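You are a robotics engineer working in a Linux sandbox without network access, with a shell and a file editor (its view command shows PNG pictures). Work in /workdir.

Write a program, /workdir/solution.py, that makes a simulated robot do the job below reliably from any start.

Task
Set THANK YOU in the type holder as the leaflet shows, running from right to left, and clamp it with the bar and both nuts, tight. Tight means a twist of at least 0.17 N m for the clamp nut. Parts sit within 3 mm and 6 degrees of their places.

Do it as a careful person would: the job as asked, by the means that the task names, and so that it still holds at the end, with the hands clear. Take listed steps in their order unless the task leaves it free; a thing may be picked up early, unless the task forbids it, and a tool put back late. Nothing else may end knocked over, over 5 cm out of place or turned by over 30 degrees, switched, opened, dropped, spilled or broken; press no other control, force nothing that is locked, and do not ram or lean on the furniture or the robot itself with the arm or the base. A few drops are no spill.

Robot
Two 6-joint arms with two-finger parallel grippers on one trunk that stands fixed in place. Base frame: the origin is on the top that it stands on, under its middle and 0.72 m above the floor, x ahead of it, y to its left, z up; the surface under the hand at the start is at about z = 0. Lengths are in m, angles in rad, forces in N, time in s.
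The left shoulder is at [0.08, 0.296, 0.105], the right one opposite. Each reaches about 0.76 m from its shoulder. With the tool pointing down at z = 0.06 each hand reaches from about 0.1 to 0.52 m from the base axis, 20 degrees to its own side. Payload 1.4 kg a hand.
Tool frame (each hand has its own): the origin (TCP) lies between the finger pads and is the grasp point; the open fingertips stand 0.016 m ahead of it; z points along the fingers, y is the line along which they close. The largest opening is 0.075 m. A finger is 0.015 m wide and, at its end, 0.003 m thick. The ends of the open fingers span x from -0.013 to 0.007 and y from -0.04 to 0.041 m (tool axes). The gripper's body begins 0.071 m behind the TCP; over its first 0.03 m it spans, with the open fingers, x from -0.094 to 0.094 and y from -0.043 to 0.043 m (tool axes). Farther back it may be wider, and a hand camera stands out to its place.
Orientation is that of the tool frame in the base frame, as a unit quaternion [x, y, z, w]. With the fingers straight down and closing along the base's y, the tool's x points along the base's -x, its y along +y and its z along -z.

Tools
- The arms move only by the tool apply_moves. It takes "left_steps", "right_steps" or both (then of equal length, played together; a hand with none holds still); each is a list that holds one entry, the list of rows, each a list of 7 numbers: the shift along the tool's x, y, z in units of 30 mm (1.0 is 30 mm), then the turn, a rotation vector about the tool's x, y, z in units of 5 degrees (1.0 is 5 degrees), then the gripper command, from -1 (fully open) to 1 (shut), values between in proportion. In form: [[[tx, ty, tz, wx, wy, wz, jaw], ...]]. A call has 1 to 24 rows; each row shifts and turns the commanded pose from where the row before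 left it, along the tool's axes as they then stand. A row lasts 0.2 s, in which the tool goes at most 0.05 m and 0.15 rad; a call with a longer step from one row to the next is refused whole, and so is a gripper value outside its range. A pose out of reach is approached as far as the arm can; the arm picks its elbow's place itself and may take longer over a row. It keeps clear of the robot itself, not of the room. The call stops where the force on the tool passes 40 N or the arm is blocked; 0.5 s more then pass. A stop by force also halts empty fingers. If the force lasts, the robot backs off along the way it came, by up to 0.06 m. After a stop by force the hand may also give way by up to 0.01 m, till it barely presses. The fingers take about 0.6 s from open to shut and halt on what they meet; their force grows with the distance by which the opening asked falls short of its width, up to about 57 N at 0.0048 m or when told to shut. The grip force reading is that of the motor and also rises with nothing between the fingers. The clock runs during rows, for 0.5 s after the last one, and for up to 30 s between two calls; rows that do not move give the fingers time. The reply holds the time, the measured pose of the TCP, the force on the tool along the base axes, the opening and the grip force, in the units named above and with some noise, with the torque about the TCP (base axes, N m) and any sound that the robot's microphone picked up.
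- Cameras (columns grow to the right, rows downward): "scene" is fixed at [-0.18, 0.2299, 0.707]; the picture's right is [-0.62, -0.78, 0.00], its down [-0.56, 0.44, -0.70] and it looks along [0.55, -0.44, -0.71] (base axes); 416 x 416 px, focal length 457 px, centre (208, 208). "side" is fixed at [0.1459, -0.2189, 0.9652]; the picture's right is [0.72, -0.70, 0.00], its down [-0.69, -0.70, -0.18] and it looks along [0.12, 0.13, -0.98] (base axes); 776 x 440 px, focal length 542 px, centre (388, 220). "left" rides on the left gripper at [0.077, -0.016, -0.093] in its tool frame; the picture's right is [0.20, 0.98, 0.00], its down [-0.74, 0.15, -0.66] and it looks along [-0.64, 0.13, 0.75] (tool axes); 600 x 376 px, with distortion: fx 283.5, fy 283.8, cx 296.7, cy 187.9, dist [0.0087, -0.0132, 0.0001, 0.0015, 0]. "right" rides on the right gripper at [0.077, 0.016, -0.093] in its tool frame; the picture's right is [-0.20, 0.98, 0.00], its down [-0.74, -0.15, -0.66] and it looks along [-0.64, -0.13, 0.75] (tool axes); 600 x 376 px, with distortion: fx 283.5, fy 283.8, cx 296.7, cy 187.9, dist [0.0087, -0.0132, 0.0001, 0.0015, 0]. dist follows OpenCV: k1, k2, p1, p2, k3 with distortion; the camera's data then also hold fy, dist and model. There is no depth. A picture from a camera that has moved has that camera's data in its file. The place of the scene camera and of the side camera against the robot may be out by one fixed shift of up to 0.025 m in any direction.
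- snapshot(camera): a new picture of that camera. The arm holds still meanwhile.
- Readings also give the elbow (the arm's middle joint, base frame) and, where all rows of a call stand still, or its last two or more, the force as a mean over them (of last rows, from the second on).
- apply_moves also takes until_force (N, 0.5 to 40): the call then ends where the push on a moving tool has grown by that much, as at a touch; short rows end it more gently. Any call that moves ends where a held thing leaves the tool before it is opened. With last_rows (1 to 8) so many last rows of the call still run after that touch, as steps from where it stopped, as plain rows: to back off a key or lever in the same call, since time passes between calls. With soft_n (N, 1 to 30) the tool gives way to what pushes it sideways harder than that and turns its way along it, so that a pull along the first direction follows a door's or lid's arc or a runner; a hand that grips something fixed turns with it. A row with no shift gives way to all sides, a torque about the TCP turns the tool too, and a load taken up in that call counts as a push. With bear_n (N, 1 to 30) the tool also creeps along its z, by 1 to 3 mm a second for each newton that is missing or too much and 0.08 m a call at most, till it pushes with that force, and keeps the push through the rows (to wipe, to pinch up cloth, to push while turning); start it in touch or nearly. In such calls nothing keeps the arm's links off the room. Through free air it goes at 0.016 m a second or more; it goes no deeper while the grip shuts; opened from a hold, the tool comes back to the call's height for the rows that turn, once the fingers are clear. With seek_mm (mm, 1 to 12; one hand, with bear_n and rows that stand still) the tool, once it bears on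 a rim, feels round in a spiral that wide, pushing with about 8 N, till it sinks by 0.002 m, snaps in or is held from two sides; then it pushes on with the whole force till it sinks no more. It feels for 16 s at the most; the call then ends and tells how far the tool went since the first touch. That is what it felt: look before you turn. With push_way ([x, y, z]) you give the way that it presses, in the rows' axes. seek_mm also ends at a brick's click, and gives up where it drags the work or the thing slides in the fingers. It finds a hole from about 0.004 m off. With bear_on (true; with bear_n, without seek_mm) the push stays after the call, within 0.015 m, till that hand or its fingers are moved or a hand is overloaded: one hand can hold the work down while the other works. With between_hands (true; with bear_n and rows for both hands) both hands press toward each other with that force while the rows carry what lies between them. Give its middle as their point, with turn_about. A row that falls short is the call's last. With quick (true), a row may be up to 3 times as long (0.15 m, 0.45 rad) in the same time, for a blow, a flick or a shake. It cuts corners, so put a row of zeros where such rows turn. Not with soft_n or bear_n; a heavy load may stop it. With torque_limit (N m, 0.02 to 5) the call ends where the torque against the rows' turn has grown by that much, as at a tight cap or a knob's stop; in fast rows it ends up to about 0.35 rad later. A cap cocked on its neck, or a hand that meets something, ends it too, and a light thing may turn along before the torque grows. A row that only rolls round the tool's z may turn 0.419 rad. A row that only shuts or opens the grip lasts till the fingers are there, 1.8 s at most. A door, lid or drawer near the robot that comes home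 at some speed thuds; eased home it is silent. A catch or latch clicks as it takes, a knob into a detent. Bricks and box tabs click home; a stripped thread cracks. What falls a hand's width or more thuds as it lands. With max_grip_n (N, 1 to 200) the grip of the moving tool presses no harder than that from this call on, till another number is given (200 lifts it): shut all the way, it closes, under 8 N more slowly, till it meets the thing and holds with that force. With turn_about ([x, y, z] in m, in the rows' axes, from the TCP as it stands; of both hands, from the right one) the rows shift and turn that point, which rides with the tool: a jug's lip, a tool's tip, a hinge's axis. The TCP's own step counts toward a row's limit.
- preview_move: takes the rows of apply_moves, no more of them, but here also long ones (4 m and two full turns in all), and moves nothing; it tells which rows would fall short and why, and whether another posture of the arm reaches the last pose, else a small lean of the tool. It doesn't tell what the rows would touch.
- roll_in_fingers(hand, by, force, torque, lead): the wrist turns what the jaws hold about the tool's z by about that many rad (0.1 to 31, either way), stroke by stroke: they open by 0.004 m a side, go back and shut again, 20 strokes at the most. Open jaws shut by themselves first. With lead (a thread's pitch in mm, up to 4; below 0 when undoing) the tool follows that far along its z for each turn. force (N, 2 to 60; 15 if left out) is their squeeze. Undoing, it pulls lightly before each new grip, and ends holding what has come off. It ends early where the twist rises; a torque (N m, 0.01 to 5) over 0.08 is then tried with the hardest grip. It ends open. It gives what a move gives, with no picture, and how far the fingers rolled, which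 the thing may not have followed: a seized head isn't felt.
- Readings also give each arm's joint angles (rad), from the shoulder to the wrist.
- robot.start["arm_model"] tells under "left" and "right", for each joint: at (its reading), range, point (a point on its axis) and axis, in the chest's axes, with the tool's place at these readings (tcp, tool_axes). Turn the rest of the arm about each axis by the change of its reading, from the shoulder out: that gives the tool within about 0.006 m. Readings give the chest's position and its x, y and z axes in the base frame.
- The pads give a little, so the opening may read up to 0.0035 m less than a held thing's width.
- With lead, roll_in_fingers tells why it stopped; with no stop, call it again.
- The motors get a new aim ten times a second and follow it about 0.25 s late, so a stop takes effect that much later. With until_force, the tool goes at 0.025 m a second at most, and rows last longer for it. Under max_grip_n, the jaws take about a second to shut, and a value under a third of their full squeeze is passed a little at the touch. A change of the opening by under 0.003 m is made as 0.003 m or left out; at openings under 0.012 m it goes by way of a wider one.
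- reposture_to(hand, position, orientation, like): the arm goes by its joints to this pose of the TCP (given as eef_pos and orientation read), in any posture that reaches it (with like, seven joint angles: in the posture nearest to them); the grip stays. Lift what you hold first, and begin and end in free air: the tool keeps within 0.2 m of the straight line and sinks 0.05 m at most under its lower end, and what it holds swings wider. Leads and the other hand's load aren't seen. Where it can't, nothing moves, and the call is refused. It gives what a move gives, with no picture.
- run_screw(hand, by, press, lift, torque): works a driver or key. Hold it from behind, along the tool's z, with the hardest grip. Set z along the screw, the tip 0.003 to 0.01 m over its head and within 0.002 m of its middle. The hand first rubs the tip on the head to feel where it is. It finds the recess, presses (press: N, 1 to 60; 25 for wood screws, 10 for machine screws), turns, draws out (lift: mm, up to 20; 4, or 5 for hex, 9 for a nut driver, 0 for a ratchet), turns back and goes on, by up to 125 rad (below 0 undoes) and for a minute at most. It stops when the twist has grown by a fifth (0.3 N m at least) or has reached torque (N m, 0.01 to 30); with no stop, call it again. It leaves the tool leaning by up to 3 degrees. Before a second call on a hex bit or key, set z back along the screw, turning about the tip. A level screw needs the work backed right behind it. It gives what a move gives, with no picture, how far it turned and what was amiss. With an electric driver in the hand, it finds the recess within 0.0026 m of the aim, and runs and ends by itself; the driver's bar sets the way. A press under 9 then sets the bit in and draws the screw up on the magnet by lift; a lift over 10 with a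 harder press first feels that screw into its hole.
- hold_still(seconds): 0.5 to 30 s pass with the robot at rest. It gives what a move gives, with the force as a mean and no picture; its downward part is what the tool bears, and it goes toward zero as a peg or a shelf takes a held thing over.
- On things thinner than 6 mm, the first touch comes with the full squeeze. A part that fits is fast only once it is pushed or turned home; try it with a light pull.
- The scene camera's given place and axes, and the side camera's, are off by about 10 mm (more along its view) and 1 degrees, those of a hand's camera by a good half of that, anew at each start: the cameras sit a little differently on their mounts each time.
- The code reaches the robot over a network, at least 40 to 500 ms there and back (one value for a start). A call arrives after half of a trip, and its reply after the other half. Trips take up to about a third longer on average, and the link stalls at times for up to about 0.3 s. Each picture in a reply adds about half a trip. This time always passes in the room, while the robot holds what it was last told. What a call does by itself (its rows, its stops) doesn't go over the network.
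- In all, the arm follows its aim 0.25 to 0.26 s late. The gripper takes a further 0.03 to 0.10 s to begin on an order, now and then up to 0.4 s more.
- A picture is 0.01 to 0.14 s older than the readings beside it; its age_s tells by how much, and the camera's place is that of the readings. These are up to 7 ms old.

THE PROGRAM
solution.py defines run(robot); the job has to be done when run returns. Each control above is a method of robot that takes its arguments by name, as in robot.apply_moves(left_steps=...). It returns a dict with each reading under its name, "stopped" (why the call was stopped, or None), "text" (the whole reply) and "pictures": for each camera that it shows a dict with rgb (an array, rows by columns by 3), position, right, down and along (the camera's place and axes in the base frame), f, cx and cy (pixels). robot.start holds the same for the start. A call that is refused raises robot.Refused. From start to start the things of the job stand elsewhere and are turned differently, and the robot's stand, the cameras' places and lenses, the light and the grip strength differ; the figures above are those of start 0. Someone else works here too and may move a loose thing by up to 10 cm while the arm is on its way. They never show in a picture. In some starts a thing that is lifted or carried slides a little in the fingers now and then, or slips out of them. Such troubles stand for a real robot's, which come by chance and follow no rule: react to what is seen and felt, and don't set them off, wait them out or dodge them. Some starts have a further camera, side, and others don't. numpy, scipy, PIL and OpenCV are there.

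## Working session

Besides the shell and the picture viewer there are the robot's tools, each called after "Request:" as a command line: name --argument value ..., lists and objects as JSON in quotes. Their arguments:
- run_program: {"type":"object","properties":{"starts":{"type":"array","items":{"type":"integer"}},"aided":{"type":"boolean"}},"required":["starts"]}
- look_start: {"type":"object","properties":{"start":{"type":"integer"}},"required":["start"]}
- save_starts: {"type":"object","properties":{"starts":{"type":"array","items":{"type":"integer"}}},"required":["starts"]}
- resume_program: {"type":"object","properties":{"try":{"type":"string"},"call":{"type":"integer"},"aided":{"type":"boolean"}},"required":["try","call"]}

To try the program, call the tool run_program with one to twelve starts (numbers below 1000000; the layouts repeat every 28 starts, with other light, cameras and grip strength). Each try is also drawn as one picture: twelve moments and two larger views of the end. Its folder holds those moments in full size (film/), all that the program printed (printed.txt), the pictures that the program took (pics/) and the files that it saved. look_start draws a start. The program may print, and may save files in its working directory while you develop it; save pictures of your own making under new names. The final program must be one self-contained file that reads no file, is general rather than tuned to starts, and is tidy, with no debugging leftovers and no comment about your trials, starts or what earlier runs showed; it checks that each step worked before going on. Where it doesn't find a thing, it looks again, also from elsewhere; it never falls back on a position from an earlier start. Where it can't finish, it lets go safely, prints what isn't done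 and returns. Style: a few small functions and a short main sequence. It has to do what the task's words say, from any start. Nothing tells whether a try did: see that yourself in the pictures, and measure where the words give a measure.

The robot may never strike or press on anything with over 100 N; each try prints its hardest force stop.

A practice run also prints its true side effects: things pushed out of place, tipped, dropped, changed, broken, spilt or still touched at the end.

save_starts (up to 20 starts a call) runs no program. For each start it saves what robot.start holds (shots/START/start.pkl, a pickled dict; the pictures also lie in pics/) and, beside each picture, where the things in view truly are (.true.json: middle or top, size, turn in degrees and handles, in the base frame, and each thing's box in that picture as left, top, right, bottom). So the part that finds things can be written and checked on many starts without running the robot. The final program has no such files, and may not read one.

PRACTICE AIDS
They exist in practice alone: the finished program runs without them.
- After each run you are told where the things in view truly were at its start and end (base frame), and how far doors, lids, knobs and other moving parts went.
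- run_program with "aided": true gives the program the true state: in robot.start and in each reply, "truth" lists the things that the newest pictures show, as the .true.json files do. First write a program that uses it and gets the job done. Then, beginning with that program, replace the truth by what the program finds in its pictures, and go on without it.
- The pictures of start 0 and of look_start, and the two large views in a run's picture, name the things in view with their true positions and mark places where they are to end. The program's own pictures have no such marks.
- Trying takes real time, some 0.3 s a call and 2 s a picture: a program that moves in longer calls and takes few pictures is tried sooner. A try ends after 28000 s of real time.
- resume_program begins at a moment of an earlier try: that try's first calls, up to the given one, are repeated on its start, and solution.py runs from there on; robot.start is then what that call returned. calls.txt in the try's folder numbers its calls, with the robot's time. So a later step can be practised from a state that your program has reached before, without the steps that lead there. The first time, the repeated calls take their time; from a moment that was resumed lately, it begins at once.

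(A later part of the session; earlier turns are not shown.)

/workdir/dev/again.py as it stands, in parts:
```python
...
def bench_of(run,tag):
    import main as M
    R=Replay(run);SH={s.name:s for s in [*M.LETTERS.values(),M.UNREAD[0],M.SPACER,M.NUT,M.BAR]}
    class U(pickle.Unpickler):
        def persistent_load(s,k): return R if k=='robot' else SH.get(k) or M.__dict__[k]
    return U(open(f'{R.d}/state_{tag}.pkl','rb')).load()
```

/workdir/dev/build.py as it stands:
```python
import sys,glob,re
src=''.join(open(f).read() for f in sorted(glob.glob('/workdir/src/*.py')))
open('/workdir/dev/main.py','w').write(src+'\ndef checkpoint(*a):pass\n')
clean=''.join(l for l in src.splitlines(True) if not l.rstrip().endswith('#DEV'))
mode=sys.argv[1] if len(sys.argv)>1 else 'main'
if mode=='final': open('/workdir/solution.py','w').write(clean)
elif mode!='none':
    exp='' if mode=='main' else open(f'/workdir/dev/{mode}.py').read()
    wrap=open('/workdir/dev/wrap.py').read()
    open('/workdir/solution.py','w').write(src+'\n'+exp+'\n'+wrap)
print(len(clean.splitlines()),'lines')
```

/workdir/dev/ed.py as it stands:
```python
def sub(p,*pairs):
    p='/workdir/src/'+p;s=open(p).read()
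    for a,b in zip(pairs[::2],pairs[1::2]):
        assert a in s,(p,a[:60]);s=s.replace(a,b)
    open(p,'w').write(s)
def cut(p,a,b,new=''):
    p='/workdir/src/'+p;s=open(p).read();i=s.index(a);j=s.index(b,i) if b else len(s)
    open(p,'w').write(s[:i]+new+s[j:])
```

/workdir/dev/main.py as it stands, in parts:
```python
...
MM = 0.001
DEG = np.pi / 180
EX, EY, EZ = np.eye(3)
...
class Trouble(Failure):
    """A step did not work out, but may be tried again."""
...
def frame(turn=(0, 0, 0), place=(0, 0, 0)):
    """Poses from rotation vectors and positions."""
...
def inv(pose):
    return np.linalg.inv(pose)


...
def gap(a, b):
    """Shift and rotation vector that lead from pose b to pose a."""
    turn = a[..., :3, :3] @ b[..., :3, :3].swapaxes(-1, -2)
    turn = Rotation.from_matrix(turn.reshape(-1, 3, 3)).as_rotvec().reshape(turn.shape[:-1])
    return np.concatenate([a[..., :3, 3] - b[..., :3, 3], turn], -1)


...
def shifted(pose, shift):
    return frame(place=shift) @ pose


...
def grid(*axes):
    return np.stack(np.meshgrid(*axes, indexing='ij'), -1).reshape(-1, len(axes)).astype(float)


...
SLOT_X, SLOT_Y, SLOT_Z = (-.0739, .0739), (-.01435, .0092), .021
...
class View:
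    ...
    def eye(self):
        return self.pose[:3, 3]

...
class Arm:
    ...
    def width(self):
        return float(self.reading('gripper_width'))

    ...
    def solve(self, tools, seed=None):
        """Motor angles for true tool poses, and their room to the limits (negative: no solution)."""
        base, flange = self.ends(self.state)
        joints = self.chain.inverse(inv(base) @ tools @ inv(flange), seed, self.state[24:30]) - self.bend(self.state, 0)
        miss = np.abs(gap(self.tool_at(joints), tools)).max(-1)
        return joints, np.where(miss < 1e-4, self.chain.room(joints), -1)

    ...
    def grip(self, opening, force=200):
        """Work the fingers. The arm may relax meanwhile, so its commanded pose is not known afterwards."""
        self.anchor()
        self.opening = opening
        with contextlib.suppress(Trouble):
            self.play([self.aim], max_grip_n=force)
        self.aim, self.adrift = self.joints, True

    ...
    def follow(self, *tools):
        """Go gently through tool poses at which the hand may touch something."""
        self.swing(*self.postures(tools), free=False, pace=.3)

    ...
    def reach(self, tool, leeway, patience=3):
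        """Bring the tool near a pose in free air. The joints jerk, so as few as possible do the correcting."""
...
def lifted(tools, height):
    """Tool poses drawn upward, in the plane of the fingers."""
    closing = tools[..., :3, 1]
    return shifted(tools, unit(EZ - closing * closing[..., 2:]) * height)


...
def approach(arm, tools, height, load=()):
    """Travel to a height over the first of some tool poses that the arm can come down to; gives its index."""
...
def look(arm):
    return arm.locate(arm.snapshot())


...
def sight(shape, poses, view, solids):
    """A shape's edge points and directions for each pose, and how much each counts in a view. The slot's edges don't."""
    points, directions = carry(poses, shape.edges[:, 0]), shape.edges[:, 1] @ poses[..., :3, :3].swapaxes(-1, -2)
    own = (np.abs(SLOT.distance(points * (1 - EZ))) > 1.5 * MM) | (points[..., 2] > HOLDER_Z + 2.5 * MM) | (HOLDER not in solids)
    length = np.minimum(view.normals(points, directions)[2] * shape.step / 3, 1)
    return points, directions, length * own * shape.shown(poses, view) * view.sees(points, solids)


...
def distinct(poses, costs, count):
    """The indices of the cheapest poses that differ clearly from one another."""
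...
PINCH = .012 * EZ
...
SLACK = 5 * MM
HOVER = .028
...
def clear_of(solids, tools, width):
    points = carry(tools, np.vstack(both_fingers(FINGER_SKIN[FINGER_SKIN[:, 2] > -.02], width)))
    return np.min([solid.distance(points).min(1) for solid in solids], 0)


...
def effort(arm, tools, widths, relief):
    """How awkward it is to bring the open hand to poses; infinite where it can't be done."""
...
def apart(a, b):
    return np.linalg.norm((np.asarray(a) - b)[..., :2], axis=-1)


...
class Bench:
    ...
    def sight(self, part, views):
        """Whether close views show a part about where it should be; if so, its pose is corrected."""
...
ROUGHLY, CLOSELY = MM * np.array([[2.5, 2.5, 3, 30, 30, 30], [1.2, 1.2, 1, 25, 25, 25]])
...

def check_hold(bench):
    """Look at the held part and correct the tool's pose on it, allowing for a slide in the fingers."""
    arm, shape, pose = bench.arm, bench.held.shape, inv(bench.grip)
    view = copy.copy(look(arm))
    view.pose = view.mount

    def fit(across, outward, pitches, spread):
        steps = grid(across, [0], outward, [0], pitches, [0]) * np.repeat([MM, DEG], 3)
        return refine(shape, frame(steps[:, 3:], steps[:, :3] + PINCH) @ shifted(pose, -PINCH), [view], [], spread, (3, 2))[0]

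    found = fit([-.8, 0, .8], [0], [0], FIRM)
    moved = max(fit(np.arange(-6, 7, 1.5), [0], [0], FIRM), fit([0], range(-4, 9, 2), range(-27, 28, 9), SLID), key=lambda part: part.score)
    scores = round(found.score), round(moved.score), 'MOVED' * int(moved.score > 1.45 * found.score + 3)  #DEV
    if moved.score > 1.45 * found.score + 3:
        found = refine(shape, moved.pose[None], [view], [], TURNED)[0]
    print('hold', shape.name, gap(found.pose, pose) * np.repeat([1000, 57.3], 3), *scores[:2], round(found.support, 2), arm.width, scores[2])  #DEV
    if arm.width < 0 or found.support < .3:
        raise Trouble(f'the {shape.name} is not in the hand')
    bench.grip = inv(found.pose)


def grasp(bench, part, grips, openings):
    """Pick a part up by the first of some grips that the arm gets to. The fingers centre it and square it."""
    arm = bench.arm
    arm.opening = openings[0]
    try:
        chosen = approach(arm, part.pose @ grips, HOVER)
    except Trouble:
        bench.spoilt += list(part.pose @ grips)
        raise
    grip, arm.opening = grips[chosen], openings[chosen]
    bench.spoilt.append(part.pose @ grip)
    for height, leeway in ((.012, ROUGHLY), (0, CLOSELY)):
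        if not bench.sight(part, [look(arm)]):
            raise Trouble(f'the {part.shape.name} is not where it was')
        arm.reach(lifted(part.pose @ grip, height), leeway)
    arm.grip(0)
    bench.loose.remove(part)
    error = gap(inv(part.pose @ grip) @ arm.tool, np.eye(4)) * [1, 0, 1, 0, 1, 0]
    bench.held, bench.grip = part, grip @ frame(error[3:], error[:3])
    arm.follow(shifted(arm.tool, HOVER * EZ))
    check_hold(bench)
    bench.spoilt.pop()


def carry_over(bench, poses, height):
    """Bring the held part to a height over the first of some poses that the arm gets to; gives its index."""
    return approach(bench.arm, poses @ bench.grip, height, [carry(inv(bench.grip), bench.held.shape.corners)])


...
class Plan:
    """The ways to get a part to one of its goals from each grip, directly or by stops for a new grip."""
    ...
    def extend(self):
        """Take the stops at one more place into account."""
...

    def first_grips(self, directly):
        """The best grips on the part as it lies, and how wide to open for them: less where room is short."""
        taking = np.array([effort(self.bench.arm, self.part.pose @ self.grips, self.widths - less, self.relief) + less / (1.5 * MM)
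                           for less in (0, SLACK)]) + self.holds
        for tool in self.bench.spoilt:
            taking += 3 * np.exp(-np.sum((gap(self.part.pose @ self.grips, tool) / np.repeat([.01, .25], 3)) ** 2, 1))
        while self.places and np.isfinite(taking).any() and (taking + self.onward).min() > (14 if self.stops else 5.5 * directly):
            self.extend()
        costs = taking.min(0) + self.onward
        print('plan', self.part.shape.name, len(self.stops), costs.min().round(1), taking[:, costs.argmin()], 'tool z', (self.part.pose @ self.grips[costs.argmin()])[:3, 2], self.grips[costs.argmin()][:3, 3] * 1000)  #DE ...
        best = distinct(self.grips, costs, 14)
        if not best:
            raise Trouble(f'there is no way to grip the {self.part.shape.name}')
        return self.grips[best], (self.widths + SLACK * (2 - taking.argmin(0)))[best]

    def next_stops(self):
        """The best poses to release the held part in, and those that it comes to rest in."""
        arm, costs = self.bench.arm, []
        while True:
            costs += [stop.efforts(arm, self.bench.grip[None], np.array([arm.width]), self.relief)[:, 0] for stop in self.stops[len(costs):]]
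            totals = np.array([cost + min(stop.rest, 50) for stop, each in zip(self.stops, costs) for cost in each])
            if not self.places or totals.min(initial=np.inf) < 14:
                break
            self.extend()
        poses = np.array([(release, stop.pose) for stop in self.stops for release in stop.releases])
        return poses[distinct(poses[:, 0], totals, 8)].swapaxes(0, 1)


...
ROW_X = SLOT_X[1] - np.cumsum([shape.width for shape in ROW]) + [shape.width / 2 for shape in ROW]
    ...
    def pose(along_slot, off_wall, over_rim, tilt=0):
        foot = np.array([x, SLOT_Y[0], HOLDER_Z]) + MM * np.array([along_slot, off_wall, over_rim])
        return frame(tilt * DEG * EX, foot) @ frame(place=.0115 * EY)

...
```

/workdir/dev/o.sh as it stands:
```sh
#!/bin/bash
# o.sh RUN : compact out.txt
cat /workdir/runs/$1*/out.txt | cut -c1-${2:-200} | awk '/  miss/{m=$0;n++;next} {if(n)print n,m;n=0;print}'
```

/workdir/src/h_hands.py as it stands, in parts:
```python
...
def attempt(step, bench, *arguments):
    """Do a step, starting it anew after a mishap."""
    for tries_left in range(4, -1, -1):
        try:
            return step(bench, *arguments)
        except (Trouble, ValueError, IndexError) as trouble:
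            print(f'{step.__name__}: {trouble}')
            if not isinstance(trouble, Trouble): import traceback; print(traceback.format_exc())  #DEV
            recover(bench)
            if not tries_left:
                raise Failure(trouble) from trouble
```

```bash
cd /workdir; cp -r src tmp/src_bak5; cd dev; python3 - <<'E'
from ed import *
cut('h_hands.py','def grasp(','def carry_over','''def grasp(bench, part, aims, openings, grips, widths):
    """Pick a part up at the first of some aims that the arm gets to. The fingers centre it and square it to the grip."""
    arm = bench.arm
    arm.opening = openings[0]
    try:
        chosen = approach(arm, part.pose @ aims, HOVER)
    except Trouble:
        bench.spoilt += list(part.pose @ aims)
        raise
    aim, arm.opening = aims[chosen], openings[chosen]
    bench.spoilt.append(part.pose @ aim)
    for height, leeway in ((.012, ROUGHLY), (0, CLOSELY)):
        if not bench.sight(part, [look(arm)]):
            raise Trouble(f'the {part.shape.name} is not where it was')
        arm.reach(lifted(part.pose @ aim, height), leeway)
    arm.grip(0)
    bench.loose.remove(part)
    error = gap(inv(part.pose @ aim) @ arm.tool, np.eye(4)) * [1, 0, 1, 0, 1, 0]
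    bench.held, bench.grip = part, grips[chosen] @ frame(error[3:], error[:3])
    arm.follow(shifted(arm.tool, HOVER * EZ))
    print('grasp', chosen, round(widths[chosen] * 1000, 1), arm.width * 1000)  #DEV
    check_hold(bench)
    if not -3.5 * MM < arm.width - widths[chosen] < 1.5 * MM:
        raise Trouble(f'the {part.shape.name} is askew in the hand')
    bench.spoilt.pop()


''')
cut('h_hands.py','    def first_grips(','    def next_stops','''    def taking(self, skew, spare):
        """For each grip, the cost of taking the part as it lies with the fingers askew and opened by a spare width."""
        aims = self.grips @ skew
        costs = effort(self.bench.arm, self.part.pose @ aims, self.widths + spare - 2 * SLACK, self.relief) + self.holds
        for i in np.flatnonzero(np.isfinite(costs)):
            costs[i] += 0 if clear_of(self.part.shape.solids, aims[i, None], self.widths[i] + spare) > MM else np.inf
        for tool in self.bench.spoilt:
            costs += 3 * np.exp(-np.sum((gap(self.part.pose @ aims, tool) / np.repeat([.01, .25], 3)) ** 2, 1))
        return costs

    def first_grips(self, directly):
        """The best ways to take the part: the tool's aims and openings, and the grips and widths that result."""
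        taking = []
        for penalty, skew, spare in zip(PENALTIES, SKEWS, SPARES):
            if penalty < np.min(taking, initial=np.inf) + 3:
                taking.append(self.taking(skew, spare) + penalty)
        while self.places and np.isfinite(taking).any() and (taking + self.onward).min() > (14 if self.stops else 5.5 * directly):
            self.extend()
        costs, aims = (taking + self.onward).ravel(), (self.grips @ SKEWS[:len(taking), None]).reshape(-1, 4, 4)
        best = distinct(aims, costs, 20)
        if not best:
            raise Trouble(f'there is no way to grip the {self.part.shape.name}')
        ways, grips = np.divmod(best, len(self.grips))
        print('plan', self.part.shape.name, len(self.stops), costs.min().round(1), 'way', ways[0], len(taking), np.ravel(taking)[best[0]].round(1), 'tool z', (self.part.pose @ aims[best[0]])[:3, 2], aims[best[0]][:3, 3] * 1000)  #DEV
        return aims[best], self.widths[grips] + SPARES[ways], self.grips[grips], self.widths[grips]

''')
sub('h_hands.py','''

def check_hold''','''SLANTS = DEG * np.array([0 * EX, *sorted(grid([0, 15, -15, 30, -30], [0], [0, 20, -20]), key=np.linalg.norm)])
SKEWS = frame(SLANTS, PINCH) @ frame(place=-PINCH)  # where room is short, the fingers open less or come askew
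SPARES = np.r_[2 * SLACK, SLACK, 2 * SLACK + .02 * np.linalg.norm(SLANTS[2:], axis=1)]
PENALTIES = np.r_[0, 3.3, 4 + 10 * np.linalg.norm(SLANTS[2:], axis=1)]


def check_hold''')
E
python3 build.py none
cat > z15.py <<'E'
from again import *
from main import *
import time
np.set_printoptions(suppress=True,linewidth=200,precision=2)
goals=frame([[0 * EX, 15 * DEG * EX]], [ROW_X[10], np.mean(SLOT_Y), SLOT_Z])
for run,tag,at in (('035_start71',0,(-.105,-.124,0)),('034_start83',10,(-.179,-.095,0)),('035_start60',0,(-.152,-.2,0)),('034_start72',6,(-.107,-.2,0))):
    b=bench_of(run,tag);part=min(b.loose,key=lambda p:apart(p.middle,at));arm=b.arm;b.spoilt=[]
    print(run,part.middle*1000)
    t=time.time();p=Plan(b,part,goals)
    A,O,G,W=p.first_grips(True);print(time.time()-t)
    for a,o,g,w in list(zip(A,O,G,W))[:8]:
        T=part.pose@a;print('  ',round(w*1000),round(o*1000),np.degrees(gap(inv(g)@a,np.eye(4))[3:]).round(),T[:3,3]*1000,T[:3,2],*arm.solve(T))
E
OMP_NUM_THREADS=1 timeout 550 python3 z15.py
```

```text
1852 lines
035_start71 [-104.37 -124.09   10.11]
plan spacer 36 14.9 way 9 16 13.5 tool z [-0.11 -0.4  -0.91] [ 6.3  -0.54 28.36]
16.21808886528015
   18 37 [-15.   0. -20.] [-106.16 -118.36   28.58] [-0.11 -0.4  -0.91] [ 0.9  -0.08  2.42  1.19  1.39 -0.63] 0.04112334643398656
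   10 25 [15. -0.  0.] [-102.53 -120.21   22.81] [-0.15 -0.33 -0.93] [ 0.44 -0.15  2.51  1.16  1.5   0.78] 0.05436872820962363
   10 29 [ 15.   0. -20.] [-102.98 -120.47   22.96] [-0.12 -0.3  -0.95] [ 0.54 -0.15  2.5   1.13  1.5   0.53] 0.12431536791125089
   18 41 [-30.   0. -20.] [-103.64 -117.03   26.97] [-0.39 -0.34 -0.86] [ 0.63 -0.09  2.44  1.22  1.2  -0.96] 0.16700644548266044
   10 29 [ 15.   0. -20.] [-104.43 -121.16   27.72] [ 0.01 -0.25 -0.97] [ 0.65 -0.27  2.51  1.15  1.58  0.67] 0.04639646792984051
   18 37 [15.  0. 20.] [-112.63 -118.63   28.62] [ 0.39 -0.29 -0.87] [1.22 0.01 2.4  1.19 1.77 0.39] 0.1629460107006136
   18 41 [30.  0. 20.] [-114.51 -121.5    26.95] [ 0.52  0.03 -0.86] [ 1.48 -0.2   2.52  1.16  1.96  0.71] 0.13899764446065846
   18 35 [ 0.  0. 20.] [-109.7  -117.76   28.64] [ 0.19 -0.45 -0.87] [1.   0.08 2.36 1.2  1.62 0.18] 0.08762849771563212
034_start83 [-179.38  -94.91    5.15]
plan spacer 144 18.1 way 0 2 1.6 tool z [-0.01 -0.01 -1.  ] [-16.4   2.5  20.5]
37.77711296081543
   18 28 [0. 0. 0.] [-175.58 -104.92   21.61] [-0.01 -0.01 -1.  ] [ 1.23 -0.31  2.51  0.99  1.55  0.32] 0.18222130766052425
   18 28 [ 0.  0. -0.] [-175.3  -107.41   20.27] [-0.03  0.2  -0.98] [ 1.32 -0.56  2.63  0.92  1.63  0.41] 0.07340393748449116
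035_start60 [-151.44 -200.42    9.97]
plan spacer 0 1.4 way 0 1 0.9 tool z [ 0.11 -0.05 -0.99] [ 1.25  2.5  28.43]
0.27773237228393555
   18 28 [ 0. -0.  0.] [-153.8  -202.15   28.38] [ 0.11 -0.05 -0.99] [ 1.73 -0.12  2.34  0.96  1.56 -0.2 ] 0.16030663478912832
034_start72 [-106.82 -200.42   10.22]
plan spacer 12 6.6 way 0 2 1.9 tool z [-0.  0. -1.] [-0.  0. 28.]
7.597257852554321
   10 20 [0. 0. 0.] [-106.77 -200.47   28.22] [-0.  0. -1.] [ 1.54 -0.51  2.59  1.08  1.56 -1.24] 0.10236750276237994
   10 20 [-0.  0.  0.] [-108.31 -201.12   23.61] [ 0.12  0.06 -0.99] [ 1.69 -0.42  2.59  1.05  1.68 -1.08] 0.14519873387918575
   10 20 [0. 0. 0.] [-102.18 -198.48   28.22] [-0.  0. -1.] [ 0.85 -0.49  2.59  1.09  1.55  1.22] 0.09642293005013278
   10 20 [0. 0. 0.] [-102.19 -198.47   23.72] [-0.  0. -1.] [ 1.5  -0.51  2.61  1.06  1.56 -1.27] 0.1115158466402924
   10 20 [0. 0. 0.] [-106.78 -200.46   23.72] [-0.  0. -1.] [ 0.88 -0.49  2.61  1.07  1.55  1.25] 0.10673223541113969
   10 20 [-0.  0.  0.] [-100.66 -197.8    23.6 ] [-0.13 -0.05 -0.99] [ 0.7  -0.39  2.59  1.05  1.43  1.06] 0.13812265100582477
   10 20 [-0. -0. -0.] [-109.8  -201.78   27.76] [ 0.25  0.11 -0.96] [ 1.82 -0.31  2.56  1.07  1.78 -0.94] 0.16861360257902275
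   10 20 [-0. -0. -0.] [ -99.15 -197.17   27.75] [-0.26 -0.11 -0.96] [ 0.57 -0.28  2.56  1.08  1.33  0.92] 0.1600479899171947
```

```bash
cd /workdir/dev; python3 - <<'E'
from ed import *
sub('h_hands.py','bench.spoilt += list(part.pose @ aims)','bench.spoilt += 2 * list(part.pose @ aims)','range(4, -1, -1)','range(7, -1, -1)')
E
python3 build.py main; cat wrap.py; cat s.sh; df -h /workdir | tail -1
```

```text
1852 lines
import pickle as _pk, sys as _sys, time as _time, traceback as _tb
class _Logged:
    def __init__(s,robot):
        s._r=robot;s.start=robot.start;s.Refused=robot.Refused;s._f=open('log.pkl','wb');s.n=0;s._put('start',{},robot.start)
    def _put(s,name,kw,r):
        if isinstance(r,dict) and r.get('pictures') and name!='start':
            r=dict(r);r['pictures']={c:{k:v for k,v in p.items() if k!='rgb'} for c,p in r['pictures'].items()}
        _pk.dump((name,kw,r),s._f);s._f.flush()
    def __getattr__(s,name):
        def call(**kw):
            s.n+=1
            try: r=getattr(s._r,name)(**kw)
            except s.Refused as e:
                s._put(name,kw,str(e));raise
            s._put(name,kw,r);return r
        return call
_run=run
def run(robot):
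    cv2.setNumThreads(1)
    lg=_Logged(robot);out=_sys.stdout;f=open('out.txt','w',buffering=1)
    class Tee:
        fresh=True
        def write(s,t):
            f.write((f'[{lg.n}] ' if s.fresh else '')+t);s.fresh=t.endswith('\n')
        def flush(s): pass
    _sys.stdout=Tee();t=_time.time()
    np.set_printoptions(suppress=True,linewidth=200,precision=2)
    try: _run(lg)
    except Exception: f.write(_tb.format_exc());out.write(_tb.format_exc()[-600:])
    finally:
        _sys.stdout=out;f.close();print('real',round(_time.time()-t),'cpu',round(_time.process_time()),'|',open('out.txt').read().strip().split('\n')[-1][:200])
_SH={s.name:s for s in [*LETTERS.values(),UNREAD[0],SPACER,NUT,BAR]}
def checkpoint(bench,tag):
    class P(_pk.Pickler):
        def persistent_id(s,o): return 'robot' if isinstance(o,_Logged) else o.name if isinstance(o,Shape) else o.__name__ if isinstance(o,type) and globals().get(o.__name__) is o and o is not Rotation else None
    with open(f'state_{tag}.pkl','wb') as f:P(f).dump(bench)
    print('CHECKPOINT',tag,'call',bench.arm.robot.n,'t',bench.arm.reply.get('time_s'))
def restore(robot,path):
    class U(_pk.Unpickler):
        def persistent_load(s,k): return robot if k=='robot' else _SH.get(k) or globals()[k]
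    return U(open(path,'rb')).load()
#!/bin/bash
# s.sh RUNNO: mishaps of all starts in a run
for d in /workdir/runs/$1_start*; do echo "== ${d##*/} $(grep -c RETRY $d/out.txt) retries, $(grep -c set_down $d/out.txt) set_downs, $(grep -c '] bars' $d/out.txt) surveys, $(grep -c '] peck' $d/out.txt) pecks, cp: $(grep CHECKP $d/out.txt | awk '{printf $5" "}')"; grep -E '^\[[0-9]+\] (seat_type|lay_bar|clamp|Stopped|THANK)|Error' $d/out.txt | cut -c1-130; done
/dev/vda        252G  3.2G   78G   4% /
```

Request:
run_program --starts '[88,99,111,115,105,95,84,97]'

```text
start 88: the simulator could not run this start; take another

start 99: the program ran to its end; ended at 1881 s after 2205 calls; force stops 0; side effects: none; picture: runs/036_start99/film.png
truly, at the start (base frame, m): type holder middle [0.276, -0.219, 0.025], turned -45.0 degrees; blank spacer middle [0.114, -0.233, 0.01], turned 69.0 degrees; letter t type middle [0.5, -0.399, 0.007], turned -140.0 degrees; letter h type middle [0.168, -0.087, 0.02], turned -45.0 degrees; letter a type middle [0.345, -0.383, 0.02], turned -53.0 degrees; letter n type middle [0.456, -0.316, 0.02], turned -168.0 degrees; letter k type middle [0.133, -0.051, 0.02], turned -45.0 degrees; blank spacer middle [0.226, 0.115, 0.01], turned -157.0 degrees; letter y type middle [0.403, -0.425, 0.02], turned 40.0 degrees; letter o type middle [0.126, -0.129, 0.02], turned -45.0 degrees; letter u type middle [0.231, -0.046, 0.02], turned -165.0 degrees; blank spacer middle [0.562, -0.283, 0.018], turned 54.0 degrees; clamp bar middle [0.349, -0.136, 0.024], turned -56.0 degrees; clamp nut middle [0.244, 0.006, 0.012], turned -45.0 degrees; clamp nut middle [0.483, -0.248, 0.012], turned -123.0 degrees; foil type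 project board middle [0.308, -0.187, 0.009], turned -45.0 degrees
truly, at the end (base frame, m): type holder middle [0.276, -0.22, 0.025], turned -45.0 degrees; blank spacer middle [0.114, -0.233, 0.01], turned 69.0 degrees; letter t type middle [0.315, -0.262, 0.032], turned -45.0 degrees; letter h type middle [0.305, -0.252, 0.032], turned -45.0 degrees; letter a type middle [0.294, -0.241, 0.032], turned -45.0 degrees; letter n type middle [0.283, -0.23, 0.032], turned -45.0 degrees; letter k type middle [0.273, -0.22, 0.032], turned -45.0 degrees; blank spacer middle [0.265, -0.211, 0.03], turned -45.0 degrees; letter y type middle [0.256, -0.203, 0.032], turned -45.0 degrees; letter o type middle [0.246, -0.193, 0.032], turned -45.0 degrees; letter u type middle [0.235, -0.182, 0.032], turned -45.0 degrees; blank spacer middle [0.323, -0.27, 0.03], turned -45.0 degrees; clamp bar middle [0.349, -0.137, 0.024], turned -56.0 degrees; clamp nut middle [0.244, 0.006, 0.012], turned -45.0 degrees; clamp nut middle [0.483, -0.248, 0.012], turned -123.0 degrees; foil type project board middle [0.308, -0.187, 0.009], turned -45.0 degrees
real 2467 cpu 396 | [2205] Stopped, as right hand out of reach, approached as far as the arm can. Not done: the spacer at place 11 from the right, the bar, the right nut, the left nut.

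start 111: the program ran to its end; ended at 2685 s after 1377 calls; force stops 1, the hardest at 49 N; side effects: none; picture: runs/036_start111/film.png
truly, at the start (base frame, m): type holder middle [0.276, -0.219, 0.025], turned -45.0 degrees; blank spacer middle [0.082, -0.16, 0.005], turned -147.0 degrees; letter t type middle [0.465, -0.361, 0.02], turned 87.0 degrees; letter h type middle [0.168, -0.087, 0.02], turned -45.0 degrees; letter a type middle [0.366, -0.369, 0.02], turned -45.0 degrees; letter n type middle [0.416, -0.289, 0.02], turned -140.0 degrees; letter k type middle [0.133, -0.051, 0.02], turned -45.0 degrees; blank spacer middle [0.175, -0.009, 0.018], turned -45.0 degrees; letter y type middle [0.401, -0.405, 0.02], turned -45.0 degrees; letter o type middle [0.126, -0.129, 0.02], turned -45.0 degrees; letter u type middle [0.236, -0.054, 0.02], turned -12.0 degrees; blank spacer middle [0.544, -0.323, 0.018], turned 110.0 degrees; clamp bar middle [0.424, -0.136, 0.014], turned -49.0 degrees; clamp nut middle [0.281, 0.021, 0.011], turned -36.0 degrees; clamp nut middle [0.489, -0.171, 0.004], turned 175.0 degrees; foil type project board middle [0.308, -0.187, 0.009], turned -45.0 degrees
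truly, at the end (base frame, m): type holder middle [0.277, -0.22, 0.025], turned -45.0 degrees; blank spacer middle [0.265, -0.212, 0.03], turned -45.0 degrees; letter t type middle [0.315, -0.262, 0.032], turned -45.0 degrees; letter h type middle [0.306, -0.252, 0.032], turned -45.0 degrees; letter a type middle [0.295, -0.241, 0.032], turned -45.0 degrees; letter n type middle [0.284, -0.231, 0.032], turned -45.0 degrees; letter k type middle [0.274, -0.22, 0.032], turned -45.0 degrees; blank spacer middle [0.227, -0.173, 0.03], turned -45.0 degrees; letter y type middle [0.257, -0.203, 0.032], turned -45.0 degrees; letter o type middle [0.246, -0.193, 0.032], turned -45.0 degrees; letter u type middle [0.236, -0.182, 0.032], turned -45.0 degrees; blank spacer middle [0.323, -0.27, 0.03], turned -45.0 degrees; clamp bar middle [0.261, -0.235, 0.036], turned -45.0 degrees; clamp nut middle [0.188, -0.161, 0.038], turned -10.0 degrees; clamp nut middle [0.334, -0.309, 0.038], turned 168.0 degrees; foil type project board middle [0.308, -0.188, 0.009], turned -45.0 degrees
real 3947 cpu 548 | [1377] THANK YOU is set and clamped.

start 115: the program ran to its end; ended at 2071 s after 1118 calls; force stops 0; side effects: none; picture: runs/036_start115/film.png
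truly, at the start (base frame, m): type holder middle [0.311, -0.113, 0.025], turned -45.0 degrees; blank spacer middle [0.139, -0.081, 0.005], turned 29.0 degrees; letter t type middle [0.567, -0.258, 0.015], turned 56.0 degrees; letter h type middle [0.195, 0.002, 0.02], turned 107.0 degrees; letter a type middle [0.4, -0.24, 0.02], turned -2.0 degrees; letter n type middle [0.47, -0.157, 0.02], turned 64.0 degrees; letter k type middle [0.168, 0.055, 0.02], turned -45.0 degrees; blank spacer middle [0.21, 0.097, 0.018], turned -45.0 degrees; letter y type middle [0.465, -0.375, 0.012], turned -148.0 degrees; letter o type middle [0.161, -0.023, 0.02], turned -45.0 degrees; letter u type middle [0.282, 0.028, 0.02], turned -50.0 degrees; blank spacer middle [0.563, -0.182, 0.018], turned 76.0 degrees; clamp bar middle [0.396, -0.028, 0.024], turned -45.0 degrees; clamp nut middle [0.332, 0.125, 0.004], turned 46.0 degrees; clamp nut middle [0.499, -0.08, 0.012], turned 159.0 degrees; foil type project board middle [0.343, -0.081, 0.009], turned -45.0 degrees
truly, at the end (base frame, m): type holder middle [0.311, -0.114, 0.025], turned -45.0 degrees; blank spacer middle [0.3, -0.106, 0.03], turned -45.0 degrees; letter t type middle [0.35, -0.156, 0.032], turned -45.0 degrees; letter h type middle [0.34, -0.146, 0.032], turned -45.0 degrees; letter a type middle [0.33, -0.135, 0.032], turned -45.0 degrees; letter n type middle [0.319, -0.124, 0.032], turned -45.0 degrees; letter k type middle [0.309, -0.114, 0.032], turned -45.0 degrees; blank spacer middle [0.262, -0.067, 0.03], turned -45.0 degrees; letter y type middle [0.292, -0.097, 0.032], turned -45.0 degrees; letter o type middle [0.281, -0.087, 0.032], turned -45.0 degrees; letter u type middle [0.271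, -0.076, 0.032], turned -45.0 degrees; blank spacer middle [0.358, -0.164, 0.03], turned -45.0 degrees; clamp bar middle [0.295, -0.129, 0.036], turned -45.0 degrees; clamp nut middle [0.222, -0.055, 0.038], turned -2.0 degrees; clamp nut middle [0.369, -0.203, 0.038], turned 152.0 degrees; foil type project board middle [0.343, -0.081, 0.009], turned -45.0 degrees
real 3021 cpu 284 | [1118] THANK YOU is set and clamped.

start 105: the program ran to its end; ended at 2052 s after 1071 calls; force stops 0; side effects: none; picture: runs/036_start105/film.png
truly, at the start (base frame, m): type holder middle [0.311, -0.113, 0.025], turned -45.0 degrees; blank spacer middle [0.16, -0.099, 0.005], turned -161.0 degrees; letter t type middle [0.527, -0.246, 0.02], turned -106.0 degrees; letter h type middle [0.203, 0.019, 0.02], turned -45.0 degrees; letter a type middle [0.401, -0.263, 0.02], turned -45.0 degrees; letter n type middle [0.486, -0.179, 0.02], turned -45.0 degrees; letter k type middle [0.168, 0.055, 0.02], turned -45.0 degrees; blank spacer middle [0.21, 0.097, 0.018], turned -45.0 degrees; letter y type middle [0.437, -0.299, 0.02], turned -45.0 degrees; letter o type middle [0.161, -0.023, 0.02], turned -45.0 degrees; letter u type middle [0.246, 0.062, 0.02], turned -45.0 degrees; blank spacer middle [0.635, -0.185, 0.01], turned 58.0 degrees; clamp bar middle [0.396, -0.028, 0.024], turned -45.0 degrees; clamp nut middle [0.313, 0.149, 0.004], turned 90.0 degrees; clamp nut middle [0.576, -0.128, 0.009], turned 33.0 degrees; foil type project board middle [0.343, -0.081, 0.009], turned -45.0 degrees
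truly, at the end (base frame, m): type holder middle [0.311, -0.114, 0.025], turned -45.0 degrees; blank spacer middle [0.359, -0.164, 0.03], turned -45.0 degrees; letter t type middle [0.35, -0.156, 0.032], turned -45.0 degrees; letter h type middle [0.34, -0.146, 0.032], turned -45.0 degrees; letter a type middle [0.33, -0.135, 0.032], turned -45.0 degrees; letter n type middle [0.319, -0.125, 0.032], turned -45.0 degrees; letter k type middle [0.309, -0.114, 0.032], turned -45.0 degrees; blank spacer middle [0.3, -0.106, 0.03], turned -45.0 degrees; letter y type middle [0.291, -0.098, 0.032], turned -45.0 degrees; letter o type middle [0.281, -0.087, 0.032], turned -45.0 degrees; letter u type middle [0.27, -0.076, 0.032], turned -45.0 degrees; blank spacer middle [0.262, -0.067, 0.03], turned -45.0 degrees; clamp bar middle [0.394, -0.029, 0.024], turned -42.0 degrees; clamp nut middle [0.313, 0.149, 0.004], turned 90.0 degrees; clamp nut middle [0.577, -0.128, 0.009], turned 33.0 degrees; foil type project board middle [0.343, -0.082, 0.009], turned -45.0 degrees
real 2894 cpu 578 | [1071] Stopped, as there is no way to grip the bar. Not done: the bar, the right nut, the left nut.

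start 95: the program ran to its end; ended at 2137 s after 1171 calls; force stops 0; side effects: none; picture: runs/036_start95/film.png
truly, at the start (base frame, m): type holder middle [0.311, -0.113, 0.025], turned -45.0 degrees; blank spacer middle [0.181, -0.088, 0.018], turned -109.0 degrees; letter t type middle [0.479, -0.256, 0.02], turned -45.0 degrees; letter h type middle [0.203, 0.019, 0.02], turned -45.0 degrees; letter a type middle [0.401, -0.263, 0.02], turned -45.0 degrees; letter n type middle [0.498, -0.203, 0.02], turned -135.0 degrees; letter k type middle [0.168, 0.055, 0.02], turned -45.0 degrees; blank spacer middle [0.21, 0.097, 0.018], turned -45.0 degrees; letter y type middle [0.437, -0.299, 0.02], turned -45.0 degrees; letter o type middle [0.161, -0.023, 0.02], turned -45.0 degrees; letter u type middle [0.258, 0.041, 0.02], turned 6.0 degrees; blank spacer middle [0.547, -0.193, 0.018], turned -162.0 degrees; clamp bar middle [0.437, -0.012, 0.018], turned -55.0 degrees; clamp nut middle [0.279, 0.112, 0.012], turned -45.0 degrees; clamp nut middle [0.532, -0.07, 0.004], turned -59.0 degrees; foil type project board middle [0.343, -0.081, 0.009], turned -45.0 degrees
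truly, at the end (base frame, m): type holder middle [0.311, -0.114, 0.025], turned -45.0 degrees; blank spacer middle [0.3, -0.106, 0.03], turned -45.0 degrees; letter t type middle [0.35, -0.156, 0.032], turned -45.0 degrees; letter h type middle [0.34, -0.146, 0.032], turned -45.0 degrees; letter a type middle [0.33, -0.135, 0.032], turned -45.0 degrees; letter n type middle [0.319, -0.125, 0.032], turned -45.0 degrees; letter k type middle [0.309, -0.114, 0.032], turned -45.0 degrees; blank spacer middle [0.262, -0.067, 0.03], turned -45.0 degrees; letter y type middle [0.292, -0.097, 0.032], turned -45.0 degrees; letter o type middle [0.281, -0.087, 0.032], turned -45.0 degrees; letter u type middle [0.271, -0.076, 0.032], turned -45.0 degrees; blank spacer middle [0.358, -0.164, 0.03], turned -45.0 degrees; clamp bar middle [0.296, -0.13, 0.036], turned -45.0 degrees; clamp nut middle [0.223, -0.055, 0.038], turned -61.0 degrees; clamp nut middle [0.369, -0.203, 0.038], turned -69.0 degrees; foil type project board middle [0.343, -0.082, 0.009], turned -45.0 degrees
real 3027 cpu 336 | [1171] THANK YOU is set and clamped.

start 84: the program ran to its end; ended at 1826 s after 975 calls; force stops 0; side effects: none; picture: runs/036_start84/film.png
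truly, at the start (base frame, m): type holder middle [0.311, -0.113, 0.025], turned -45.0 degrees; blank spacer middle [0.129, -0.066, 0.01], turned 129.0 degrees; letter t type middle [0.514, -0.285, 0.02], turned 172.0 degrees; letter h type middle [0.203, 0.019, 0.02], turned -45.0 degrees; letter a type middle [0.401, -0.263, 0.02], turned -45.0 degrees; letter n type middle [0.448, -0.158, 0.02], turned 125.0 degrees; letter k type middle [0.168, 0.055, 0.02], turned -45.0 degrees; blank spacer middle [0.27, 0.184, 0.014], turned -31.0 degrees; letter y type middle [0.457, -0.342, 0.02], turned 84.0 degrees; letter o type middle [0.161, -0.023, 0.02], turned -45.0 degrees; letter u type middle [0.272, 0.033, 0.02], turned 112.0 degrees; blank spacer middle [0.499, -0.237, 0.018], turned 169.0 degrees; clamp bar middle [0.449, -0.06, 0.024], turned 143.0 degrees; clamp nut middle [0.279, 0.112, 0.012], turned -45.0 degrees; clamp nut middle [0.502, -0.117, 0.012], turned 48.0 degrees; foil type project board middle [0.343, -0.081, 0.009], turned -45.0 degrees
truly, at the end (base frame, m): type holder middle [0.311, -0.113, 0.025], turned -45.0 degrees; blank spacer middle [0.262, -0.067, 0.03], turned -45.0 degrees; letter t type middle [0.35, -0.156, 0.032], turned -45.0 degrees; letter h type middle [0.34, -0.146, 0.032], turned -45.0 degrees; letter a type middle [0.329, -0.135, 0.032], turned -45.0 degrees; letter n type middle [0.319, -0.124, 0.032], turned -45.0 degrees; letter k type middle [0.308, -0.114, 0.032], turned -45.0 degrees; blank spacer middle [0.358, -0.164, 0.03], turned -45.0 degrees; letter y type middle [0.292, -0.097, 0.032], turned -45.0 degrees; letter o type middle [0.281, -0.086, 0.032], turned -45.0 degrees; letter u type middle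 [0.27, -0.076, 0.032], turned -45.0 degrees; blank spacer middle [0.3, -0.105, 0.03], turned -45.0 degrees; clamp bar middle [0.296, -0.129, 0.036], turned 135.0 degrees; clamp nut middle [0.369, -0.203, 0.038], turned -39.0 degrees; clamp nut middle [0.223, -0.055, 0.038], turned 64.0 degrees; foil type project board middle [0.343, -0.081, 0.009], turned -45.0 degrees
real 2570 cpu 164 | [975] THANK YOU is set and clamped.

start 97: the program ran to its end; ended at 2229 s after 1242 calls; force stops 0; side effects: none; picture: runs/036_start97/film.png
truly, at the start (base frame, m): type holder middle [0.311, -0.184, 0.025], turned -45.0 degrees; blank spacer middle [0.096, -0.095, 0.01], turned -124.0 degrees; letter t type middle [0.493, -0.314, 0.02], turned -104.0 degrees; letter h type middle [0.203, -0.051, 0.02], turned -45.0 degrees; letter a type middle [0.424, -0.322, 0.02], turned 60.0 degrees; letter n type middle [0.475, -0.256, 0.02], turned -51.0 degrees; letter k type middle [0.168, -0.016, 0.02], turned -45.0 degrees; blank spacer middle [0.21, 0.027, 0.018], turned -45.0 degrees; letter y type middle [0.424, -0.391, 0.02], turned 15.0 degrees; letter o type middle [0.17, -0.118, 0.02], turned 118.0 degrees; letter u type middle [0.244, -0.017, 0.02], turned -158.0 degrees; blank spacer middle [0.537, -0.348, 0.01], turned 131.0 degrees; clamp bar middle [0.376, -0.101, 0.021], turned -62.0 degrees; clamp nut middle [0.327, 0.045, 0.011], turned -73.0 degrees; clamp nut middle [0.554, -0.179, 0.01], turned -141.0 degrees; foil type project board middle [0.343, -0.152, 0.009], turned -45.0 degrees
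truly, at the end (base frame, m): type holder middle [0.311, -0.185, 0.025], turned -45.0 degrees; blank spacer middle [0.358, -0.235, 0.03], turned -45.0 degrees; letter t type middle [0.35, -0.227, 0.032], turned -45.0 degrees; letter h type middle [0.34, -0.217, 0.032], turned -45.0 degrees; letter a type middle [0.329, -0.206, 0.032], turned -45.0 degrees; letter n type middle [0.319, -0.195, 0.032], turned -45.0 degrees; letter k type middle [0.308, -0.185, 0.032], turned -45.0 degrees; blank spacer middle [0.262, -0.138, 0.03], turned -45.0 degrees; letter y type middle [0.291, -0.168, 0.032], turned -45.0 degrees; letter o type middle [0.281, -0.158, 0.032], turned -45.0 degrees; letter u type middle [0.27, -0.147, 0.032], turned -45.0 degrees; blank spacer middle [0.3, -0.177, 0.03], turned -45.0 degrees; clamp bar middle [0.295, -0.201, 0.036], turned 135.0 degrees; clamp nut middle [0.327, 0.044, 0.012], turned -68.0 degrees; clamp nut middle [0.369, -0.274, 0.038], turned -23.0 degrees; foil type project board middle [0.343, -0.152, 0.009], turned -45.0 degrees
real 3341 cpu 658 | [1242] Stopped, as the nut is not found. Not done: the left nut.
```

```bash
cd /workdir/dev; ./s.sh 036
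```

```text
== 036_start105 2 retries, 6 set_downs, 4 surveys, 0 pecks, cp: 64 165 223 263 301 340 376 421 461 499 546 964 
[976] lay_bar: there is no way to grip the bar
[989] lay_bar: there is no way to grip the bar
[1002] lay_bar: there is no way to grip the bar
[1015] lay_bar: there is no way to grip the bar
[1028] lay_bar: there is no way to grip the bar
[1041] lay_bar: there is no way to grip the bar
[1054] lay_bar: there is no way to grip the bar
[1067] lay_bar: there is no way to grip the bar
[1071] Stopped, as there is no way to grip the bar. Not done: the bar, the right nut, the left nut.
== 036_start111 1 retries, 5 set_downs, 2 surveys, 4 pecks, cp: 68 160 210 246 288 411 452 637 680 716 764 807 866 1080 
[84] seat_type: stopped in row 16 (right hand): the arm was blocked (arm near the robot's body); the commanded pose is now the mea
[116] seat_type: right hand out of reach, approached as far as the arm can
[1333] clamp: stopped in row 3 (right hand): the held thing left the tool; the commanded pose is now the measured one
[1340] clamp: stopped in row 4 (right hand): the force on the tool passed its limit at 49 N (the readings are from after the stop)
[1377] THANK YOU is set and clamped.
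== 036_start115 0 retries, 6 set_downs, 1 surveys, 3 pecks, cp: 68 106 183 258 298 337 382 486 565 607 646 692 747 915 
[1118] THANK YOU is set and clamped.
== 036_start84 0 retries, 1 set_downs, 1 surveys, 5 pecks, cp: 67 145 185 227 267 307 346 394 436 475 515 555 613 780 
[975] THANK YOU is set and clamped.
== 036_start95 1 retries, 2 set_downs, 3 surveys, 3 pecks, cp: 66 110 151 190 229 270 313 361 401 444 551 603 776 998 
[632] lay_bar: the bar is askew in the hand
[1171] THANK YOU is set and clamped.
== 036_start97 1 retries, 2 set_downs, 2 surveys, 2 pecks, cp: 66 115 156 202 243 282 321 365 406 476 514 636 688 896 
[1242] Stopped, as the nut is not found. Not done: the left nut.
== 036_start99 1 retries, 3 set_downs, 1 surveys, 0 pecks, cp: 68 127 242 281 322 360 398 471 514 551 590 
[799] seat_type: there is no way to a pose
[928] seat_type: right hand out of reach, approached as far as the arm can
[1137] seat_type: there is no way to a pose
[1349] seat_type: there is no way to a pose
[1511] seat_type: right hand out of reach, approached as far as the arm can
[1785] seat_type: right hand out of reach, approached as far as the arm can
[1885] seat_type: right hand out of reach, approached as far as the arm can
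[2197] seat_type: right hand out of reach, approached as far as the arm can
[2205] Stopped, as right hand out of reach, approached as far as the arm can. Not done: the spacer at place 11 from the right, the
```

```bash
cd /workdir/dev; cat w.sh; ./w.sh 036_start105 546 1002 | grep -v -E 'miss|step' | cut -c1-200
```

```text
#!/bin/bash
# w.sh RUN from to [width]: part of compact out.txt
/workdir/dev/o.sh $1 ${4:-150} | awk -v a=$2 -v b=$3 '{match($0,/\[[0-9]+\]/);n=substr($0,RSTART+1,RLENGTH-2)+0; if(n>=a&&n<=b)print}'
[546] sight U [-0.29  0.19 -0.08  0.04 -0.09  0.39] 31 0.69 0.66
[546] CHECKPOINT 10 call 546 t 1013.5
[614] bars [(array([-0.48, 42.6 , 17.39]), 133), (array([  0.06, 119.71,  24.39]), 413), (array([-114.52,   42.49,   17.34]), 1)]
[614] examine False unread letter unread letter [279.35 176.48  10.33] 1 35 0.48 4
[614] examine True nut nut [-183.99  186.76    4.12] 0 73 0.71 4
[614] examine True nut nut [197.99 177.29   8.67] 27 28 0.67 3
[614] examine True None unread letter [279.68 176.78   9.83] 2 44 0.54 4
[680] bars [(array([ -1.15, 125.97,  17.73]), 82), (array([ 3.8 , 38.6 , 16.54]), 247), (array([-371.12,  -75.23,    8.62]), -59)]
[680] examine True nut nut [-183.56  186.85    4.33] 0 38 0.72 2
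[680] examine False unread letter unread letter [279.74 176.21  10.53] 7 33 0.5 4
[680] examine True nut nut [197.88 176.89   9.03] 26 38 0.76 3
[680] examine True None unread letter [278.69 181.18  10.1 ] 5 50 0.57 4
[747] bars [(array([  4.59, 127.77,  10.46]), 110), (array([ 0.14, 42.6 , 17.3 ]), 190), (array([-414.37, -146.39,   20.3 ]), -28)]
[747] examine True unread letter spacer [279.28 178.58   9.78] 0 82 0.71 4
[747] examine True nut nut [-183.69  186.85    4.  ] 0 39 0.75 2
[747] examine True nut nut [197.88 176.59   9.55] 28 58 0.71 4
[758] examine True spacer spacer [279.15 178.1   10.47] 1 86 0.74 3
[758] plan spacer 12 8.9 way 0 2 2.3 tool z [ 0.63  0.14 -0.76] [ 0.    7.71 25.19]
[762] sight spacer [ 0.66 -0.14 -0.3  -0.23 -0.34 -0.03] 27 0.73 0.61
[765] sight spacer [ 0.96 -0.02 -0.23 -0.07 -0.17  0.37] 27 0.77 0.56
[775] grasp 0 10.0 9.2
[776] hold spacer [-1.34  0.13  0.01  0.2  -0.18  0.25] 13 14 0.71 0.0092 
[778] set_down 0 [  0.   114.55  14.26] [0.   0.54 0.84] [-0.    0.12 -0.99]
[779] hold spacer [-0.24 -0.02 -0.    0.06 -0.14  0.02] 16 19 0.8 0.0091 
[806] examine False spacer spacer [ -0.73 129.12  17.44] 114 6 0.39 3
[806] examine True None spacer [-2.48 90.53 19.24] 90 63 0.72 3
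[806] plan spacer 48 9.2 way 0 1 1.1 tool z [-0.    0.44 -0.9 ] [ -0.   -10.79  16.76]
[809] sight spacer [-0.2   0.4   0.11  0.42 -0.1   0.16] 30 0.78 0.47
[811] sight spacer [ 0.15  0.3   0.06  0.44 -0.02  0.16] 36 0.78 0.48
[817] grasp 0 10.0 9.2
[818] hold spacer [0.11 0.07 0.04 0.11 0.19 0.07] 14 16 0.7 0.0092 
[821] set_down 0 [-124.72  117.28   14.26] [0.47 0.27 0.84] [ 0.44  0.25 -0.86]
[822] hold spacer [0.16 0.01 0.04 0.06 0.25 0.06] 20 20 0.82 0.0094 
[843] examine True spacer spacer [-129.73  117.21   18.66] 114 37 0.56 3
[843] plan spacer 72 11.4 way 0 1 1.7 tool z [ 0.51  0.23 -0.83] [ 0.   14.32 18.08]
[847] sight spacer [-1.32  0.01  0.05 -0.42 -0.12  0.97] 12 0.57 0.75
[849] sight spacer [-0.64 -0.3   0.05 -0.12 -0.02  0.54] 14 0.6 0.74
[853] grasp 0 10.0 9.0
[854] hold spacer [ 1.25 -0.53  0.46 -0.78 14.41  0.72] 6 13 0.66 0.009 MOVED
[856] set_down 0 [129.14 120.    22.25] [-0.91  0.   -0.41] [ 0.33  0.01 -0.94]
[857] hold spacer [ 0.04 -0.07 -0.02 -0.22  0.03 -0.05] 13 14 0.62 0.009 
[876] examine False spacer spacer [128.92 122.66  19.  ] 96 10 0.41 3
[876] examine True None spacer [137.45 123.38  19.33] 90 72 0.71 3
[876] plan spacer 48 13.5 way 0 2 0.3 tool z [-0.01  0.15 -0.99] [ 1.67 -9.38 10.  ]
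[879] sight spacer [ 0.17  0.19  0.06  0.5  -0.05 -1.56] 18 0.63 0.7
[885] sight spacer [-0.2  -0.17  0.15  0.35 -0.1   0.15] 24 0.71 0.69
[895] grasp 0 20.0 19.0
[896] hold spacer [ 0.42  0.15  0.02  0.09 -0.55 -0.05] 16 18 0.78 0.019 
[898] set_down 0 [-130.   120.    19.5] [ 1. -0.  0.] [-0.    0.13 -0.99]
[899] hold spacer [-0.03 -0.05 -0.   -0.1  -0.41  0.03] 16 17 0.78 0.019 
[919] examine False spacer spacer [-131.1   122.1    18.14] 114 12 0.4 3
[919] examine True None spacer [-137.4   121.62   18.09] 0 71 0.69 3
[919] plan spacer 0 0.9 way 0 1 0.4 tool z [-0.01  0.11 -0.99] [-3.15  2.5  28.93]
[922] sight spacer [ 0.1   0.07 -0.    0.34 -0.32 -1.86] 39 0.83 0.7
[925] sight spacer [ 0.06  0.16 -0.15  0.28 -0.41  0.24] 36 0.78 0.71
[929] grasp 0 18.0 16.7
[930] hold spacer [-0.39 -0.02 -0.    0.27 -0.17  0.19] 33 34 0.83 0.0167 
[933] hold spacer [-0.03 -0.19  0.02  0.44 -0.23  0.04] 29 30 0.77 0.0167 
[941] hold spacer [-0.16  0.11  0.02 -0.03 -0.33  0.06] 30 31 0.79 0.0167 
[946] RETRY
[948] hold spacer [ 0.05 -0.02 -0.    0.11  0.19 -0.12] 17 23 0.6 0.0167 
[952] hold spacer [-0.04  0.07  0.01 -0.02 -0.15  0.1 ] 26 27 0.73 0.0167 
[964] sight spacer [ 0.44 -0.03 -0.04  0.06  0.03 -0.79] 10 0.64 0.64
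[964] CHECKPOINT 11 call 964 t 1886.2
[976] inspect bar [ -1.51  -1.1   -1.53 -26.69  -0.12   0.07] 204 0.65
[976] lay_bar: there is no way to grip the bar
[989] inspect bar [ 6.22  0.19  0.1   0.92  0.   -0.02] 183 0.63
[989] lay_bar: there is no way to grip the bar
[1002] inspect bar [-2.79 -4.15 -1.66 -2.27  0.03  0.03] 188 0.98
[1002] lay_bar: there is no way to grip the bar
```

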